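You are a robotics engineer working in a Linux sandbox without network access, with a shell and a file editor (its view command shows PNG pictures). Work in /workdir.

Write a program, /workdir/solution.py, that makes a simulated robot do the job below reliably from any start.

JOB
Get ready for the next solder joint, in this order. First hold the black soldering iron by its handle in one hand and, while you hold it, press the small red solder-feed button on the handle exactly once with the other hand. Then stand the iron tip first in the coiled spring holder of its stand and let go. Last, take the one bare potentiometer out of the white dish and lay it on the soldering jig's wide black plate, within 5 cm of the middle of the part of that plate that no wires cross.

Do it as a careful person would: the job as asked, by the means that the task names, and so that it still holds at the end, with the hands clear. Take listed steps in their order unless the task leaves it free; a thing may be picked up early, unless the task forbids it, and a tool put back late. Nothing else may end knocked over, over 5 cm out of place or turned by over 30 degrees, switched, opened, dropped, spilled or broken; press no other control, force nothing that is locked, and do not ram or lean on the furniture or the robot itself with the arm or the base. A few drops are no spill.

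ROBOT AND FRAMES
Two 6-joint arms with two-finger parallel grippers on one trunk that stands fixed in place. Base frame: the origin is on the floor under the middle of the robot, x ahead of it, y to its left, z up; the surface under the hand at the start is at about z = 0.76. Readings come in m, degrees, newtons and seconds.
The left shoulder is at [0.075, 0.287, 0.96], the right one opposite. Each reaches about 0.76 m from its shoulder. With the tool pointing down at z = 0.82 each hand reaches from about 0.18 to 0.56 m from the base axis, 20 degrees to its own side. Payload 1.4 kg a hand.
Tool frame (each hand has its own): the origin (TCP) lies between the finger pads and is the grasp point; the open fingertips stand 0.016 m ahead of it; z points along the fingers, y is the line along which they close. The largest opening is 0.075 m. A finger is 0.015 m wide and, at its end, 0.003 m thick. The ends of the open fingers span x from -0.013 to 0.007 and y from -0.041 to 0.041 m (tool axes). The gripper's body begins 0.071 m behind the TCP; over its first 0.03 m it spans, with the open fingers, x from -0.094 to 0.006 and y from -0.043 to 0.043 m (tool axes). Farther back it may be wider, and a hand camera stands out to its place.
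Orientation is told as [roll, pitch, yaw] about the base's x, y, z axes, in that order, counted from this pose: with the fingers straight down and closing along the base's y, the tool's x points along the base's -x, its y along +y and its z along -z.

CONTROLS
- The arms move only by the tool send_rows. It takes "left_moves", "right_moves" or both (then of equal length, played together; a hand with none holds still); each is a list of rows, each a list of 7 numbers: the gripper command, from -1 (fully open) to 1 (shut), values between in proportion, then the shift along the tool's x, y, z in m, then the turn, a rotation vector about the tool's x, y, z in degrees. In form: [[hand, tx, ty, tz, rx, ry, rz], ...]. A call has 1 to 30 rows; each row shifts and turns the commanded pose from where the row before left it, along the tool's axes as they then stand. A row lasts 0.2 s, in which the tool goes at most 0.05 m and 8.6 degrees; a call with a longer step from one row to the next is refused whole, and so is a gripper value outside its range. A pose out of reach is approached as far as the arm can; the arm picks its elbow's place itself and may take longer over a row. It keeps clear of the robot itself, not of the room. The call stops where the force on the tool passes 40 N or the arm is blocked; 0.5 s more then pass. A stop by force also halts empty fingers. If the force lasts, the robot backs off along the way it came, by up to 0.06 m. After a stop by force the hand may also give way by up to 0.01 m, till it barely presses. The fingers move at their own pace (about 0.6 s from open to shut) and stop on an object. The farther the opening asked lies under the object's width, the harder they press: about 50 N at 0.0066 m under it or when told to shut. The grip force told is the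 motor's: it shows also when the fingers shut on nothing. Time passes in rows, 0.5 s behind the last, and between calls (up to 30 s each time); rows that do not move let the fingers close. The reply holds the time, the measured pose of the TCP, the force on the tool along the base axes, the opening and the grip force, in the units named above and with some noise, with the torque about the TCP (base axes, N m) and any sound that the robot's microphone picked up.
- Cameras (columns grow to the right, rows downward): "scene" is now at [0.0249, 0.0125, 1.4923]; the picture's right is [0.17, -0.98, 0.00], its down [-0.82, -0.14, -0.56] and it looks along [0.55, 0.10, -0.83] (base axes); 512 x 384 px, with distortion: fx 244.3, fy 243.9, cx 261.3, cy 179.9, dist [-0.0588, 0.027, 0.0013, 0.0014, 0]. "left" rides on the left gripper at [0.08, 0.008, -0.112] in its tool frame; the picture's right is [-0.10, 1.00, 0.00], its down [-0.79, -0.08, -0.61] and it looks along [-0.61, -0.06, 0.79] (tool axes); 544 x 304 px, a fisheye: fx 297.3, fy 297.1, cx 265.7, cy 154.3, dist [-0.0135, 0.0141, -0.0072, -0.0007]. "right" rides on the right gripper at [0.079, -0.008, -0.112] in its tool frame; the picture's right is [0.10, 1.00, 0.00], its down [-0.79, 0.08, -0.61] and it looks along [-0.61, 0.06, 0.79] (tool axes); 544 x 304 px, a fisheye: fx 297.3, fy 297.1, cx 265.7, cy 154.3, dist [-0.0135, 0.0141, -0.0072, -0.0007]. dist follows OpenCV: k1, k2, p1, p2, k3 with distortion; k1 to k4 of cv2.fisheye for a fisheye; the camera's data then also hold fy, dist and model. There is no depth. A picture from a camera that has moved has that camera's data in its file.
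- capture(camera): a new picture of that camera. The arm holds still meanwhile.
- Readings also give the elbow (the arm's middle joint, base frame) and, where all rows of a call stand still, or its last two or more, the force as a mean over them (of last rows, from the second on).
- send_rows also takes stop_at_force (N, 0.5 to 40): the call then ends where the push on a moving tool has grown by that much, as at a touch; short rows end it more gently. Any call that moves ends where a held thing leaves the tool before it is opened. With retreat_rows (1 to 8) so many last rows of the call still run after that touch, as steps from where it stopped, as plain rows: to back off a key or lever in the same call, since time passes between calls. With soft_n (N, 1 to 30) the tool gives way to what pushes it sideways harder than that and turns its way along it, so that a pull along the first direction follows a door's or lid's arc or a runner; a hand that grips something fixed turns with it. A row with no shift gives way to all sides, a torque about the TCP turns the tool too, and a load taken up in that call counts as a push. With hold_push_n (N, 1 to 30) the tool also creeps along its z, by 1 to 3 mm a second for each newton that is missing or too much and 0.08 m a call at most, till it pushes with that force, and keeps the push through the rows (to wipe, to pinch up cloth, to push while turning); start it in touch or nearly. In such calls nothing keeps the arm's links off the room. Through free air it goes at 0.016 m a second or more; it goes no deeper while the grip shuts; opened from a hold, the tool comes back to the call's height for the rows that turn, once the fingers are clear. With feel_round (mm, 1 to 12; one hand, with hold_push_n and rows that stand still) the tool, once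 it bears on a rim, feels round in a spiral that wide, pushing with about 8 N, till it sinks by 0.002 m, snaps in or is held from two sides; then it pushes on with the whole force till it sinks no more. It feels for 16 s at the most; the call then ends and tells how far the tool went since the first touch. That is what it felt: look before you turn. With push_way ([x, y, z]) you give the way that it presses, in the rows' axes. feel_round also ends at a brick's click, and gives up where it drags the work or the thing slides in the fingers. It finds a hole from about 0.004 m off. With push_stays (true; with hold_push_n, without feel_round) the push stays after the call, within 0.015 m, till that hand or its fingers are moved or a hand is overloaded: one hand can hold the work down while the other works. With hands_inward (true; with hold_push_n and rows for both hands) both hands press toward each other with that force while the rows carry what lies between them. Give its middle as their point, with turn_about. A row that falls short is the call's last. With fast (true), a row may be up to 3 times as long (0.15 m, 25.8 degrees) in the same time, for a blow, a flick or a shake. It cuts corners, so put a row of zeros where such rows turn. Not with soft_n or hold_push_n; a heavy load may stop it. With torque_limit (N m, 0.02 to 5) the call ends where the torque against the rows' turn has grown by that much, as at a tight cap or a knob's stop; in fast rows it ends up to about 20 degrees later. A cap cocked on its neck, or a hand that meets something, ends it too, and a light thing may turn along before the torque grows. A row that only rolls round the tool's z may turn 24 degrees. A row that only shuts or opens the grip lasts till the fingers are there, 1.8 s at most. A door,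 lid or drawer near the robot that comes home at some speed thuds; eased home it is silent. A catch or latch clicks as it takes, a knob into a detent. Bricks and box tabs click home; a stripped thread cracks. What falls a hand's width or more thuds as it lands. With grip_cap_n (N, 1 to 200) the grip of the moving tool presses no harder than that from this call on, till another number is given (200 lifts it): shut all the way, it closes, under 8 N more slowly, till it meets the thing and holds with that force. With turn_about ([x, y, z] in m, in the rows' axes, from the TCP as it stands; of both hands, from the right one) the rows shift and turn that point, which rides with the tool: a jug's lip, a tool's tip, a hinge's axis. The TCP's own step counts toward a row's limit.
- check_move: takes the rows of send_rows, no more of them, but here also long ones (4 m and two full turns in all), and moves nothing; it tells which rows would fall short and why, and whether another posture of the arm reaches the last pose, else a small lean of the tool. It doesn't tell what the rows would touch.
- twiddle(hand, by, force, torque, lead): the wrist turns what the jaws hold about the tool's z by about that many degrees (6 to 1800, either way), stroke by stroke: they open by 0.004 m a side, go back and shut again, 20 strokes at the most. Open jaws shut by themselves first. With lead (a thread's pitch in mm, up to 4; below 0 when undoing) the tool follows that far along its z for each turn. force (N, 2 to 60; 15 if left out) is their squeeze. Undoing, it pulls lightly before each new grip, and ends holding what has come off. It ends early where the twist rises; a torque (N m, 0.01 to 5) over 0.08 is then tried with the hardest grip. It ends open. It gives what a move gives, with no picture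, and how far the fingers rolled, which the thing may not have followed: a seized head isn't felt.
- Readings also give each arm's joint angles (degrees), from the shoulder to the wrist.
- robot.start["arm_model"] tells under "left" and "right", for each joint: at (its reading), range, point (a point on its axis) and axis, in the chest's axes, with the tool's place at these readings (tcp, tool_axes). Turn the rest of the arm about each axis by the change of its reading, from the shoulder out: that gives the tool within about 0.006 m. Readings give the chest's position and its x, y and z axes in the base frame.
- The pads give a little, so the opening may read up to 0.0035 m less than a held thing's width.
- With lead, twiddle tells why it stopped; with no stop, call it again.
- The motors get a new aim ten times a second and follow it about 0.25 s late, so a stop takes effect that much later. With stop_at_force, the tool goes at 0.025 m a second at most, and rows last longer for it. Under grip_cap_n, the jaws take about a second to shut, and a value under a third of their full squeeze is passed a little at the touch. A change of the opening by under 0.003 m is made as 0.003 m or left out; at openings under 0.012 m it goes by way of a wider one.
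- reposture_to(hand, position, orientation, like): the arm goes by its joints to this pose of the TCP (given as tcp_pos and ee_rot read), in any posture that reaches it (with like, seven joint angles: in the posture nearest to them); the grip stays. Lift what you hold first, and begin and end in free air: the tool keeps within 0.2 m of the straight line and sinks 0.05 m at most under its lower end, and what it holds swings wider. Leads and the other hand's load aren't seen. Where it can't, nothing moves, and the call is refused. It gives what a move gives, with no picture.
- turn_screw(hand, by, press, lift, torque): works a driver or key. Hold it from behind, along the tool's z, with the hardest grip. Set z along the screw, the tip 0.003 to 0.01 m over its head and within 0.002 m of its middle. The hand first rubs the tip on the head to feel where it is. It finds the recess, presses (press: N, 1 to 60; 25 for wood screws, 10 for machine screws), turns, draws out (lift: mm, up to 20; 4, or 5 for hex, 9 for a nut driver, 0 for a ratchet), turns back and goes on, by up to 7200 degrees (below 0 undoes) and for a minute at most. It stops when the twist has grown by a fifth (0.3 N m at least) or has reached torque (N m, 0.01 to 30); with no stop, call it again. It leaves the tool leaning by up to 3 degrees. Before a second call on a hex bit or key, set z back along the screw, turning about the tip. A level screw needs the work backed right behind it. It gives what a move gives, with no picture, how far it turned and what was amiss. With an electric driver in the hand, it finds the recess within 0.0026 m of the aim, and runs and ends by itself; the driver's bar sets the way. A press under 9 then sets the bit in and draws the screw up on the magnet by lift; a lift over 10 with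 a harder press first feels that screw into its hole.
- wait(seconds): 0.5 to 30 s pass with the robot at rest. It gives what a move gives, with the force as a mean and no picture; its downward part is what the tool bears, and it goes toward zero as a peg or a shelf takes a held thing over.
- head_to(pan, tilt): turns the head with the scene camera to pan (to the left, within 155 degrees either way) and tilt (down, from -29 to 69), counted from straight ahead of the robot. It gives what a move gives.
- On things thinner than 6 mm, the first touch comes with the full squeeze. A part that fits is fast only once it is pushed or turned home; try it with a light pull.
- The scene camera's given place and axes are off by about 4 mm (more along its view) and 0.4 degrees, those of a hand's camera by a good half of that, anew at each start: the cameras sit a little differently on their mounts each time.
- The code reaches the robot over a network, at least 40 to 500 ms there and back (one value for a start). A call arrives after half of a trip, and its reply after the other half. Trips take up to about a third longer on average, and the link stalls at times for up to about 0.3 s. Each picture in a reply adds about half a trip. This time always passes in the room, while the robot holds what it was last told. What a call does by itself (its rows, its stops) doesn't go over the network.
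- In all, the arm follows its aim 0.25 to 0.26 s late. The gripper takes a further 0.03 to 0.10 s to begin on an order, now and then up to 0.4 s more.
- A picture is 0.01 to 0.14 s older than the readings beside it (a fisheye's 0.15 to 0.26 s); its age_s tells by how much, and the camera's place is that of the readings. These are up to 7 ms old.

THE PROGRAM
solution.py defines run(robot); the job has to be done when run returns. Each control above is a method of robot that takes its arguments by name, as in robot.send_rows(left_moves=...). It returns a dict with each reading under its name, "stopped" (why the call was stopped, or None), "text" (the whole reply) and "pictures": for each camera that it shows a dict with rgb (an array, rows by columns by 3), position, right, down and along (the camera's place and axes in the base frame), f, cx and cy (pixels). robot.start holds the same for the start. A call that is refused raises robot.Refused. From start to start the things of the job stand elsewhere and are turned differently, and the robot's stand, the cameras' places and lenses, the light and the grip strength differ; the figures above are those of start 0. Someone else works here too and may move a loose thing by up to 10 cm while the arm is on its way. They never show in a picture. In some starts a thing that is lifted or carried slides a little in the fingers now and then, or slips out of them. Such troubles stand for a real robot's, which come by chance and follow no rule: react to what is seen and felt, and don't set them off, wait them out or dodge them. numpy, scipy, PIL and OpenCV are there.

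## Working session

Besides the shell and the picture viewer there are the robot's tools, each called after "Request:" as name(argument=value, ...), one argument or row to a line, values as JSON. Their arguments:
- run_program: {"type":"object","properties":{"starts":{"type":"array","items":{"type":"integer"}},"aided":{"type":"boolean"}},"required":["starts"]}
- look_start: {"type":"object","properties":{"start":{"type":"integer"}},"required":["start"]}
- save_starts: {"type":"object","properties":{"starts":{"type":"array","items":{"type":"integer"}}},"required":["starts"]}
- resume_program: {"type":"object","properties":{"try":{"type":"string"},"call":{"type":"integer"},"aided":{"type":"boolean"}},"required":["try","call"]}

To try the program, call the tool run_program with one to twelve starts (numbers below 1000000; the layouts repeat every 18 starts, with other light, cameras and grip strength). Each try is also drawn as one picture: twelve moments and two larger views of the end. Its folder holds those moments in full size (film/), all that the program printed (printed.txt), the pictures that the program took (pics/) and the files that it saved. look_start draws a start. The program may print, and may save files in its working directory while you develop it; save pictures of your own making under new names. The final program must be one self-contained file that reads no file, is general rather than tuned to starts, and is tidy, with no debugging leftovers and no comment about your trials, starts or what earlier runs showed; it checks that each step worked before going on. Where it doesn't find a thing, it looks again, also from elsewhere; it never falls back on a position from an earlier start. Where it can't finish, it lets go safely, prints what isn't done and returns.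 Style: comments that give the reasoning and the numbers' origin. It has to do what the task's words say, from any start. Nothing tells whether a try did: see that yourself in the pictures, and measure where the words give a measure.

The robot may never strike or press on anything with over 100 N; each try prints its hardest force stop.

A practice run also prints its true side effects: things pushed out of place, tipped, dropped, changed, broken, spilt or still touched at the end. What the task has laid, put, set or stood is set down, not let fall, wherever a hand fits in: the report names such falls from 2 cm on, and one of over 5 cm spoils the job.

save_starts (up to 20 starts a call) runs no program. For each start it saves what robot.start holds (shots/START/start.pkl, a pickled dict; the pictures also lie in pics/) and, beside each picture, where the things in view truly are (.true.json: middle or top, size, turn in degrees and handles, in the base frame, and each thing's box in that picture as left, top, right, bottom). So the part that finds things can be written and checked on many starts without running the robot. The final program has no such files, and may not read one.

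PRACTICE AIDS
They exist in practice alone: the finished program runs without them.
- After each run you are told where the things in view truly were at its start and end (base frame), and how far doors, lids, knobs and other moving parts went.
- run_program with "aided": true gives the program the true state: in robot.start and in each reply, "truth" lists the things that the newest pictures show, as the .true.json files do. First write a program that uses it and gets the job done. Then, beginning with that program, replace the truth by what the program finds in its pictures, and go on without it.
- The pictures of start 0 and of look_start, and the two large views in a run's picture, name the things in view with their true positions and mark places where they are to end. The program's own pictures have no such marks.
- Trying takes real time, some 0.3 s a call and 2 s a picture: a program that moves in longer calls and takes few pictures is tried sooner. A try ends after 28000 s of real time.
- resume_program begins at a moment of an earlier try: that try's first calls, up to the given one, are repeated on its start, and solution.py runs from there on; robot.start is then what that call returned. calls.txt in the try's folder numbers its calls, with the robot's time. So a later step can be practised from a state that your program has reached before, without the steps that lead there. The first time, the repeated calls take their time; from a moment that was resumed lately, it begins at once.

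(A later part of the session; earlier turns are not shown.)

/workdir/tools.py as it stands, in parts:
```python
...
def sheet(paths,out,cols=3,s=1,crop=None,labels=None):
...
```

```bash
cd /workdir; ls; cat lib.py; cat mot.py; cat tools.py
```

```text
__pycache__
lib.py
mot.py
pics
runs
shots
solution.py
start0
tmp
tools.py
import numpy as np, cv2, pickle, json
from scipy.spatial.transform import Rotation as Rot
from scipy.optimize import least_squares
R0=np.diag([-1.,1.,-1.])
def rv(v): return Rot.from_rotvec(np.asarray(v,float)).as_matrix()
def unit(v): v=np.asarray(v,float); return v/np.linalg.norm(v,axis=-1,keepdims=True)
def rpy2R(rpy): return Rot.from_euler('xyz',rpy,degrees=True).as_matrix()@R0
def R2rpy(R): return Rot.from_matrix(R@R0).as_euler('xyz',degrees=True)
def ang(Ra,Rb): return np.degrees(Rot.from_matrix(Ra.T@Rb).magnitude())
IDX=[0,1,3,4,5,6]
class Kin:
    def __init__(s,start,side):
        m=start['arm_model'][side]; c=np.array(start['chest position'])
        s.at=np.array(m['at'])[IDX]; s.range=np.array(m['range'])[IDX]
        s.pt=np.array(m['point'])[IDX]+c; s.ax=unit(np.array(m['axis'])[IDX])
        s.tcp=np.array(m['tcp'])+c; s.R=Rot.from_matrix(np.array(m['tool_axes']).T).as_matrix()
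    def chain(s,q):
        R=np.eye(3); t=np.zeros(3); P=[];A=[]
        for i in range(6):
            P.append(R@s.pt[i]+t); A.append(R@s.ax[i])
            Ri=cv2.Rodrigues(s.ax[i]*np.radians(q[i]-s.at[i]))[0]
            t=t+R@(s.pt[i]-Ri@s.pt[i]); R=R@Ri
        return R@s.tcp+t,R@s.R,np.array(P),np.array(A)
    def fk(s,q): return s.chain(q)[:2]
    def ik(s,p,R,q0,margin=0,iters=60):
        q=np.array(q0,float)
        for i in range(iters):
            pp,RR,P,A=s.chain(q)
            e=np.r_[p-pp,0.2*cv2.Rodrigues(R@RR.T)[0].ravel()]
            if np.linalg.norm(e)<1e-4: break
            J=np.r_[np.cross(A,pp-P).T,0.2*A.T]
            d=np.linalg.solve(J.T@J+1e-4*np.eye(6),J.T@e)
            d*=min(1,0.3/np.abs(d).max())
            q=np.clip(q+np.degrees(d),s.range[:,0]+margin,s.range[:,1]-margin)
        return q,np.linalg.norm(e)
class Cam:
    def __init__(s,d):
        s.rgb=d.get('rgb'); s.p=np.array(d['position'],float)
        s.R=Rot.from_matrix(np.array([d['right'],d['down'],d['along']],float).T).as_matrix()
        s.K=np.array([[d['f'],0,d['cx']],[0,d['fy'],d['cy']],[0,0,1.]]); s.D=np.array(d['dist'],float); s.fish=d['model']=='fisheye'
    def project(s,X):
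        X=np.asarray(X,float); c=(X-s.p)@s.R
        x,y,z=c[...,0],c[...,1],c[...,2]
        if s.fish:
            r=np.hypot(x,y)+1e-12; th=np.arctan2(r,z); t2=th*th; k=s.D
            g=th*(1+t2*(k[0]+t2*(k[1]+t2*(k[2]+t2*k[3]))))/r
            u,v=x*g,y*g
        else:
            z=np.maximum(z,1e-6); a,b=x/z,y/z; r2=a*a+b*b; k1,k2,p1,p2,k3=s.D
            g=1+r2*(k1+r2*(k2+r2*k3))
            u=a*g+2*p1*a*b+p2*(r2+2*a*a); v=b*g+p1*(r2+2*b*b)+2*p2*a*b
        return np.stack([s.K[0,0]*u+s.K[0,2],s.K[1,1]*v+s.K[1,2]],-1)
    def ray(s,uv):
        uv=np.asarray(uv,float); sh=uv.shape[:-1]; q=uv.reshape(-1,1,2)
        if s.fish:
            m=(q[:,0]-s.K[:2,2])/[s.K[0,0],s.K[1,1]]; rd=np.linalg.norm(m,axis=1)+1e-12; th=rd.copy(); k=s.D
            for i in range(8):
                t2=th*th; th=rd/(1+t2*(k[0]+t2*(k[1]+t2*(k[2]+t2*k[3]))))
            d=np.c_[m*(np.sin(th)/rd)[:,None],np.cos(th)]
        else:
            m=cv2.undistortPoints(q,s.K,s.D)[:,0]; d=unit(np.c_[m,np.ones(len(m))])
        return (d@s.R.T).reshape(*sh,3)
    def onplane(s,uv,z):
        d=s.ray(uv); return s.p+d*((z-s.p[2])/d[...,2])[...,None]
    def ortho(s,x0,x1,y0,y1,z,res):
        xs=np.arange(x1,x0,-res); ys=np.arange(y1,y0,-res)
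        X,Y=np.meshgrid(xs,ys,indexing='ij')
        uv=s.project(np.stack([X,Y,np.full_like(X,z)],-1)).astype(np.float32)
        return cv2.remap(s.rgb,uv[...,0],uv[...,1],cv2.INTER_CUBIC)
def loadcam(path):
    d=json.load(open(path[:-4]+'.json')); d['rgb']=cv2.imread(path)[...,::-1].copy(); return Cam(d)
def start(n): return pickle.load(open(f'/workdir/shots/{n}/start.pkl','rb'))
from lib import *
np.set_printoptions(precision=4,suppress=True,linewidth=170)
UP=np.array([0,0,1.])
def hdir(deg): return np.array([np.cos(np.radians(deg)),np.sin(np.radians(deg)),0])
def frame(t,n,al):
    al=np.radians(al); z=np.cos(al)*t-np.sin(al)*n; x=np.sin(al)*t+np.cos(al)*n
    return np.array([x,np.cross(z,x),z]).T
class Bot:
    def __init__(s,robot):
        s.robot=robot; s.r=robot.start; s.grip={h:1-2*min(1,s.r[h+'_finger_gap']/0.075) if s.r[h+'_grasp_force']<5 else 1 for h in('left','right')}; s.n=0; s.log=[]
    def pose(s,h): return np.array(s.r[h+'_tcp_pos']),rpy2R(s.r[h+'_ee_rot'])
    def rows(s,h,p,R,n,p0=None,R0_=None):
        if p0 is None: p0,R0_=s.pose(h)
        w=Rot.from_matrix(R0_.T@R).as_rotvec()/n; d=(p-p0)/n; out=[]; Rk=R0_
        for k in range(n):
            out.append([s.grip[h],*(Rk.T@d),*np.degrees(w)]); Rk=Rk@rv(w)
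        return [[float(v) for v in r] for r in out]
    def send(s,**kw):
        s.r=s.robot.send_rows(**kw)
        if s.r['stopped']: print('  STOP',s.r['stopped'])
        return s.r
    def move(s,step=0.035,turn=7,fix=0,tol=0.003,kw={},**goals):
        for it in range(fix+1):
            n=1; err=0
            for h,(p,R) in goals.items():
                p0,Ra=s.pose(h); n=max(n,int(np.ceil(max(np.linalg.norm(p-p0)/step,ang(Ra,R)/turn)))); err=max(err,np.linalg.norm(p-p0))
            if it and err<tol: break
            rows={h+'_moves':s.rows(h,np.array(p,float),R,n) for h,(p,R) in goals.items()}
            for i in range(0,n,30):
                s.send(**{k:v[i:i+30] for k,v in rows.items()},**kw)
                if s.r['stopped']: return False
        return True
    def setgrip(s,h,g,n=1,**kw):
        s.grip[h]=g; return s.send(**{h+'_moves':[[g,0,0,0,0,0,0]]*n},**kw)
    def shot(s,c,tag=''):
        r=s.robot.capture(camera=c); s.truth=r.get('truth'); d=r['pictures'][c]
        s.log.append(dict(tag=tag,cam=c,pic=d,read={k:v for k,v in s.r.items() if k not in('pictures','arm_model','truth','text')},truth=s.truth))
        pickle.dump(s.log,open('log.pkl','wb'))
        return Cam(d)
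    def show(s,h,tag=''):
        r=s.r; print(tag,h,r['clock'],r[h+'_tcp_pos'],r[h+'_ee_rot'],'F',r[h+'_wrist_force'],'gap',r[h+'_finger_gap'],r[h+'_grasp_force'],'q',r[h+'_joint angles'])
def thing(truth,name):
    if isinstance(truth,dict): truth=truth.get('things',truth)
    for t in truth:
        if t['name']==name: return t
CAMP={'left':np.array([0.08,0.008,-0.112]),'right':np.array([0.079,-0.008,-0.112])}
def lookpose(h,target,dist,az,tilt):
    """tool leaning 'tilt' toward azimuth az, camera axis on target"""
    R=rv(UP*np.radians(az))@rpy2R([0,-tilt,0])
    d=R@unit([-0.68,0.0,0.73])
    c=np.array(target)-dist*d
    return c-R@CAMP[h],R
def extra(r): return [l for l in r['text'].split('\n') if not l.startswith(('left','right','chest','head','clock'))]
def true_iron(truth):
    i=thing(truth,'soldering iron'); u=thing(truth,'solder feed button')
    if not(i and u): return None
    n=-unit(u['axis']); B=np.array(u['centre'])-0.011*n; t=B-np.array(i['handles'][0]); t=unit(t-n*(t@n))
    return B,t,n,i
SEED=[[10,20,100,50,90,0],[10,40,90,-20,90,0]]
def solve(K,p,R,q0=None,margin=3):
    for q in ([q0] if q0 is not None else [])+SEED:
        q,e=K.ik(p,R,q,margin)
        if e<5e-4 and q[2]>20: return q
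def travel(b,**goals):
    K={h:Kin(b.robot.start0,h) for h in goals}; n=1; paths={}
    for h,q1 in goals.items():
        q0=np.array(b.r[h+'_joint angles'])[IDX]; q1=np.array(q1,float)
        P=[K[h].fk(q0+(q1-q0)*s) for s in np.linspace(0,1,11)]
        n=max(n,int(np.ceil(max(max(np.linalg.norm(a[0]-c[0])/0.04,ang(a[1],c[1])/7.5) for a,c in zip(P,P[1:]))*10))); paths[h]=(q0,q1)
    rows={}
    for h,(q0,q1) in paths.items():
        P=[K[h].fk(q0+(q1-q0)*s) for s in np.linspace(0,1,n+1)]
        rows[h+'_moves']=[b.rows(h,*c,1,*a)[0] for a,c in zip(P,P[1:])]
    for i in range(0,n,30): b.send(**{k:v[i:i+30] for k,v in rows.items()})
def downpose(K,p,yaw):
    """tool down with camera toward heading yaw, leaning outward as little as needed"""
    out=unit((p-K.pt[0])*[1,1,0]); ax=np.cross(out,UP)
    for lean in range(0,60,5):
        R=rv(ax*np.radians(lean))@frame(hdir(yaw),UP,90); q=solve(K,p,R)
        if q is not None: return R,q,lean
import numpy as np, cv2, json, pickle, glob, sys
from PIL import Image
def up(path, out, s=3, crop=None):
    im=Image.open(path).convert('RGB')
    if crop: im=im.crop(crop)
    im=im.resize((int(im.width*s),int(im.height*s)),Image.LANCZOS); im.save(out)
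def sheet(paths,out,cols=3,s=1,crop=None,labels=None):
    ims=[]
    for i,p in enumerate(paths):
        im=Image.open(p).convert('RGB') if isinstance(p,str) else Image.fromarray(p)
        if crop: im=im.crop(crop)
        if s!=1: im=im.resize((int(im.width*s),int(im.height*s)),Image.LANCZOS)
        a=np.array(im)
        if labels: cv2.putText(a,str(labels[i]),(4,16),cv2.FONT_HERSHEY_SIMPLEX,0.55,(255,255,0),1,cv2.LINE_AA)
        ims.append(Image.fromarray(a))
    w=max(i.width for i in ims);h=max(i.height for i in ims)
    rows=(len(ims)+cols-1)//cols
    S=Image.new('RGB',(w*cols,h*rows))
    for i,im in enumerate(ims): S.paste(im,((i%cols)*w,(i//cols)*h))
    S.save(out)
def runsheet(run,out,idx=None,cols=3,s=1,crop=None):
    L=pickle.load(open(glob.glob(f'/workdir/runs/{run:03d}_*')[0]+'/log.pkl','rb'))
    if idx is None: idx=range(len(L))
    sheet([L[i]['pic']['rgb'] for i in idx],out,cols,s,crop,[f"{i} {L[i]['cam']} {L[i]['tag']}" for i in idx])
def runlog(run): return pickle.load(open(glob.glob(f'/workdir/runs/{run:03d}_*')[0]+'/log.pkl','rb'))
```

```bash
cd /workdir; cat solution.py; ls runs tmp; cat tmp/sfm.py; cat tmp/ba.py | head -80
```

```text
import sys; sys.path.insert(0,'/workdir')
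from mot import *
def run(robot):
    robot.start0=robot.start
    b=Bot(robot); T=robot.start['truth']; KL,KR=Kin(robot.start,'left'),Kin(robot.start,'right')
    iron=thing(T,'soldering iron'); btn=np.array(thing(T,'solder feed button')['centre']); hold=np.array(thing(T,'spring holder')['top']); pot=hold+[-0.044,0.402,-0.004]
    travel(b,left=[-45,0,100,75,90,0],right=[-45,0,100,75,90,30])
    b.r=robot.head_to(pan=0,tilt=55); b.shot('scene','clear')
    t=hdir(iron['yaw']); R=frame(t,UP,72); g=btn-0.032*t; g[2]=0.776
    p=pot+[0,0.07,0.10]; RL,q,lean=downpose(KL,p,90); print('lean',lean,q)
    b.grip['right']=-0.4; b.grip['left']=-1
    travel(b,right=solve(KR,g+UP*0.12+t*0.07,R),left=q); b.shot('right','look'); b.shot('left','potlook')
    RL,q,lean=downpose(KL,pot+UP*0.035,90); print('lean',lean,q); b.grip['left']=0
    b.move(right=(g+UP*0.04,R),left=(pot+UP*0.04,RL),fix=1); b.shot('right','hover'); b.shot('left','pothover')
    b.move(right=(g+UP*0.12,R),left=(pot+UP*0.12,RL))
    M=hold+UP*0.065
    for tilt in (35,45,55):
        for az in (-85,-75,-65):
            Rv=rv(UP*np.radians(az))@rpy2R([0,-tilt,0]); d=unit(hdir(az)*np.cos(np.radians(30))-UP*np.sin(np.radians(30)))
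            q=solve(KL,M-0.28*d-Rv@CAMP['left'],Rv)
            if q is not None: break
        if q is not None: break
    print('view',tilt,az,q); b.grip['left']=-1
    travel(b,left=q); b.shot('left','coil'); b.shot('scene','coil')
    p,R=b.pose('left')
    for d in ([0.025,0,0],[-0.025,0,0],[0,0,0.025],[0,0,0]):
        b.move(left=(p+d,R)); b.shot('left','play')
runs:
002_start0
003_start0
004_start0
005_start0
006_start0
007_start0
008_start1
008_start11
008_start13
008_start15
008_start17
008_start2
008_start3
008_start4
008_start5
008_start6
008_start7
008_start9

tmp:
a.png
b.png
ba.py
c.png
m1.py
map.pkl
reach.py
sfm.py
sfm1.pkl
import sys; sys.path.insert(0,'/workdir')
from mot import *; from tools import *
from scipy.sparse import lil_matrix
HOLD0=np.array([0.564,-0.116,0.777])
def holder(n): return np.array(thing(json.load(open(f'/workdir/shots/{n%18}/pics/000_scene.true.json')),'spring holder')['top'])
X0,X1,Y0,Y1,RES=0.27,0.85,-0.45,0.6,0.0008
sift=cv2.SIFT_create(contrastThreshold=0.015)
def fingermask(c,side):
    m=np.full(c.rgb.shape[:2],255,np.uint8)
    if side!='scene':
        cv2.fillPoly(m,[np.array([[55,304],[60,230],[175,100],[205,110],[210,240],[325,240],[330,100],[355,100],[470,230],[470,304]])],0)
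    return m
def feats(c,side,res=RES):
    out=[]
    o=c.ortho(X0,X1,Y0,Y1,0.765,res); rgb=c.rgb
    c.rgb=cv2.erode(fingermask(c,side),np.ones((5,5)),borderValue=0); m=c.ortho(X0,X1,Y0,Y1,0.765,res); c.rgb=rgb
    g=cv2.cvtColor(o,cv2.COLOR_RGB2GRAY); g=(255*(g/255.)**0.6).astype(np.uint8)
    k,d=sift.detectAndCompute(g,cv2.erode((m>250).astype(np.uint8),np.ones((9,9))))
    xy=np.array([[X1-p.pt[1]*res,Y1-p.pt[0]*res,0.765] for p in k]); 
    return xy,c.project(xy),d
if __name__=='__main__':
    cams=[];sides=[]
    for e in runlog(3):
        cams.append(Cam(e['pic'])); sides.append(e['cam'])
    for n in range(18):
        s=start(n)
        for k in('left','right','scene'):
            c=Cam(s['pictures'][k]); c.p=c.p+HOLD0-holder(n); cams.append(c); sides.append(k)
    F=[feats(c,s) for c,s in zip(cams,sides)]
    print([len(f[0]) for f in F])
    bf=cv2.BFMatcher(); M={}
    for i in range(len(cams)):
        for j in range(i):
            mm=bf.knnMatch(F[i][2],F[j][2],k=2)
            g=np.array([(a.queryIdx,a.trainIdx) for a,b in mm if a.distance<0.75*b.distance and np.linalg.norm(F[i][0][a.queryIdx]-F[j][0][a.trainIdx])<0.09])
            if len(g)<10: continue
            H,inl=cv2.findHomography(F[i][0][g[:,0],:2],F[j][0][g[:,1],:2],cv2.RANSAC,0.006)
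            if H is None or inl.sum()<10: continue
            M[i,j]=g[inl.ravel()>0]
    print(len(M))
    pickle.dump((cams,sides,F,M),open('/workdir/tmp/sfm1.pkl','wb'))
import sys; sys.path.insert(0,'/workdir'); sys.path.insert(0,'/workdir/tmp')
from sfm import *
import scipy.sparse as sp, copy
from scipy.sparse.linalg import spsolve
cams,sides,F,M=pickle.load(open('tmp/sfm1.pkl','rb'))
# tracks: union-find with veto on same-image conflicts
par={};mem={}
def find(a):
    while par.setdefault(a,a)!=a: a=par[a]
    return a
for (i,j),g in sorted(M.items(),key=lambda kv:-len(kv[1])):
    for a,b in g:
        ra,rb=find((i,a)),find((j,b))
        if ra==rb: continue
        ma=mem.setdefault(ra,{ra[0]:ra[1]}); mb=mem.setdefault(rb,{rb[0]:rb[1]})
        if set(ma)&set(mb): continue
        par[rb]=ra; ma.update(mb); del mem[rb]
tracks=[m for m in mem.values() if len(m)>=4]
print(len(tracks))
X=np.array([np.mean([F[i][0][a] for i,a in t.items()],0) for t in tracks])
obs=[[] for c in cams]
for k,t in enumerate(tracks):
    for i,a in t.items(): obs[i].append((k,*F[i][1][a]))
obs=[np.array(o).reshape(-1,3) for o in obs]
P=np.zeros((len(cams),6)); nC=len(cams)
def moved(c,d):
    c=copy.copy(c); c.p=c.p+d[:3]; c.R=rv(d[3:])@c.R; return c
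for it in range(25):
    rows=[];cols=[];vals=[];res=[];r0=0; errs=[]
    sc=max(0.7,20*0.7**it)
    for i,c in enumerate(cams):
        k=obs[i][:,0].astype(int); uv=obs[i][:,1:]; n=len(k)
        if n:
            ci=moved(c,P[i]); u=ci.project(X[k]); e=u-uv; en=np.linalg.norm(e,axis=1); errs.append(en)
            w=(1/np.sqrt(1+(en/sc)**2)/0.7)[:,None]
            if sides[i]=='scene': w=w*1.5
            res.append((e*w).ravel()); rr=r0+np.arange(2*n)
            for j in range(6):
                d=P[i].copy(); d[j]+=1e-6; J=(moved(c,d).project(X[k])-u)/1e-6*w
                rows.append(rr); cols.append(np.full(2*n,6*i+j)); vals.append(J.ravel())
                if j<3: rows.append(rr); cols.append(np.repeat(6*nC+3*k+j,2)); vals.append(-J.ravel())
            r0+=2*n
        sg=np.array([.003]*3+[.005]*3) if sides[i]=='scene' else np.array([.01]*3+[.06]*3)
        rows.append(r0+np.arange(6)); cols.append(6*i+np.arange(6)); vals.append(1/sg); res.append(P[i]/sg); r0+=6
    n=len(X); dz=X[:,2]-0.761; wz=1/0.002/np.sqrt(1+(dz/0.002)**2)*0.3
    rows.append(r0+np.arange(n)); cols.append(6*nC+3*np.arange(n)+2); vals.append(wz); res.append(dz*wz); r0+=n
    J=sp.csr_matrix((np.concatenate(vals),(np.concatenate(rows),np.concatenate(cols))),shape=(r0,6*nC+3*n)); r=np.concatenate(res)
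    H=(J.T@J).tocsc(); g=J.T@r
    A=H[:6*nC,:6*nC].toarray(); B=H[:6*nC,6*nC:]; C=H[6*nC:,6*nC:].tobsr((3,3))
    Ci=sp.bsr_matrix((np.linalg.inv(C.data+np.eye(3)*1e2),C.indices,C.indptr),shape=C.shape)
    BC=B@Ci; dc=-np.linalg.solve(A-(BC@B.T).toarray(),g[:6*nC]-BC@g[6*nC:]); dx=-Ci@(g[6*nC:]+B.T@dc)
    P+=dc.reshape(-1,6); X+=dx.reshape(-1,3)
    if it%6==0: print(it,np.median(np.concatenate(errs)))
np.set_printoptions(precision=1)
for i,c in enumerate(cams):
    if sides[i]=='scene' and i>30: continue
    ci=moved(c,P[i]); e=np.linalg.norm(ci.project(X[obs[i][:,0].astype(int)])-obs[i][:,1:],axis=1)
    print(i if i<17 else f's{(i-17)//3}',sides[i],(e<1.5).sum(),'dp',P[i,:3]*1000,'dr',np.degrees(P[i,3:]))
# map: points with descriptors
D=[];XI=[]
for i,c in enumerate(cams):
    if sides[i]=='scene': continue
    ci=moved(c,P[i])
    for k,t in enumerate(tracks):
        if i in t and np.linalg.norm(ci.project(X[k])-F[i][1][t[i]])<1.2: D.append(F[i][2][t[i]]); XI.append(k)
cnt=np.bincount(XI,minlength=len(X)); keep=cnt[XI]>=3
pickle.dump((X,np.array(D)[keep],np.array(XI)[keep],[moved(c,P[i]) for i,c in enumerate(cams)]),open('tmp/map.pkl','wb')); print(keep.sum())
```

```bash
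cd /workdir; cat > tmp/v8.py <<'E'
import sys; sys.path.insert(0,'/workdir')
from mot import *; from tools import *
SS=[1,2,3,4,5,6,7,9,11,13,15,17]
L={s:pickle.load(open(f'runs/008_start{s}/log.pkl','rb')) for s in SS}
def sh(i,out,cols=3,s=1,crop=None):
    ss=[s_ for s_ in SS if len(L[s_])>i]
    sheet([L[s_][i]['pic']['rgb'] for s_ in ss],out,cols,s,crop,[f"s{s_} {L[s_][i]['tag']}" for s_ in ss])
if __name__=='__main__':
    for i,n in enumerate('abcdefg'): sh(i,f'tmp/{n}.png')
E
python3 tmp/v8.py
```

```text
(no output)
```

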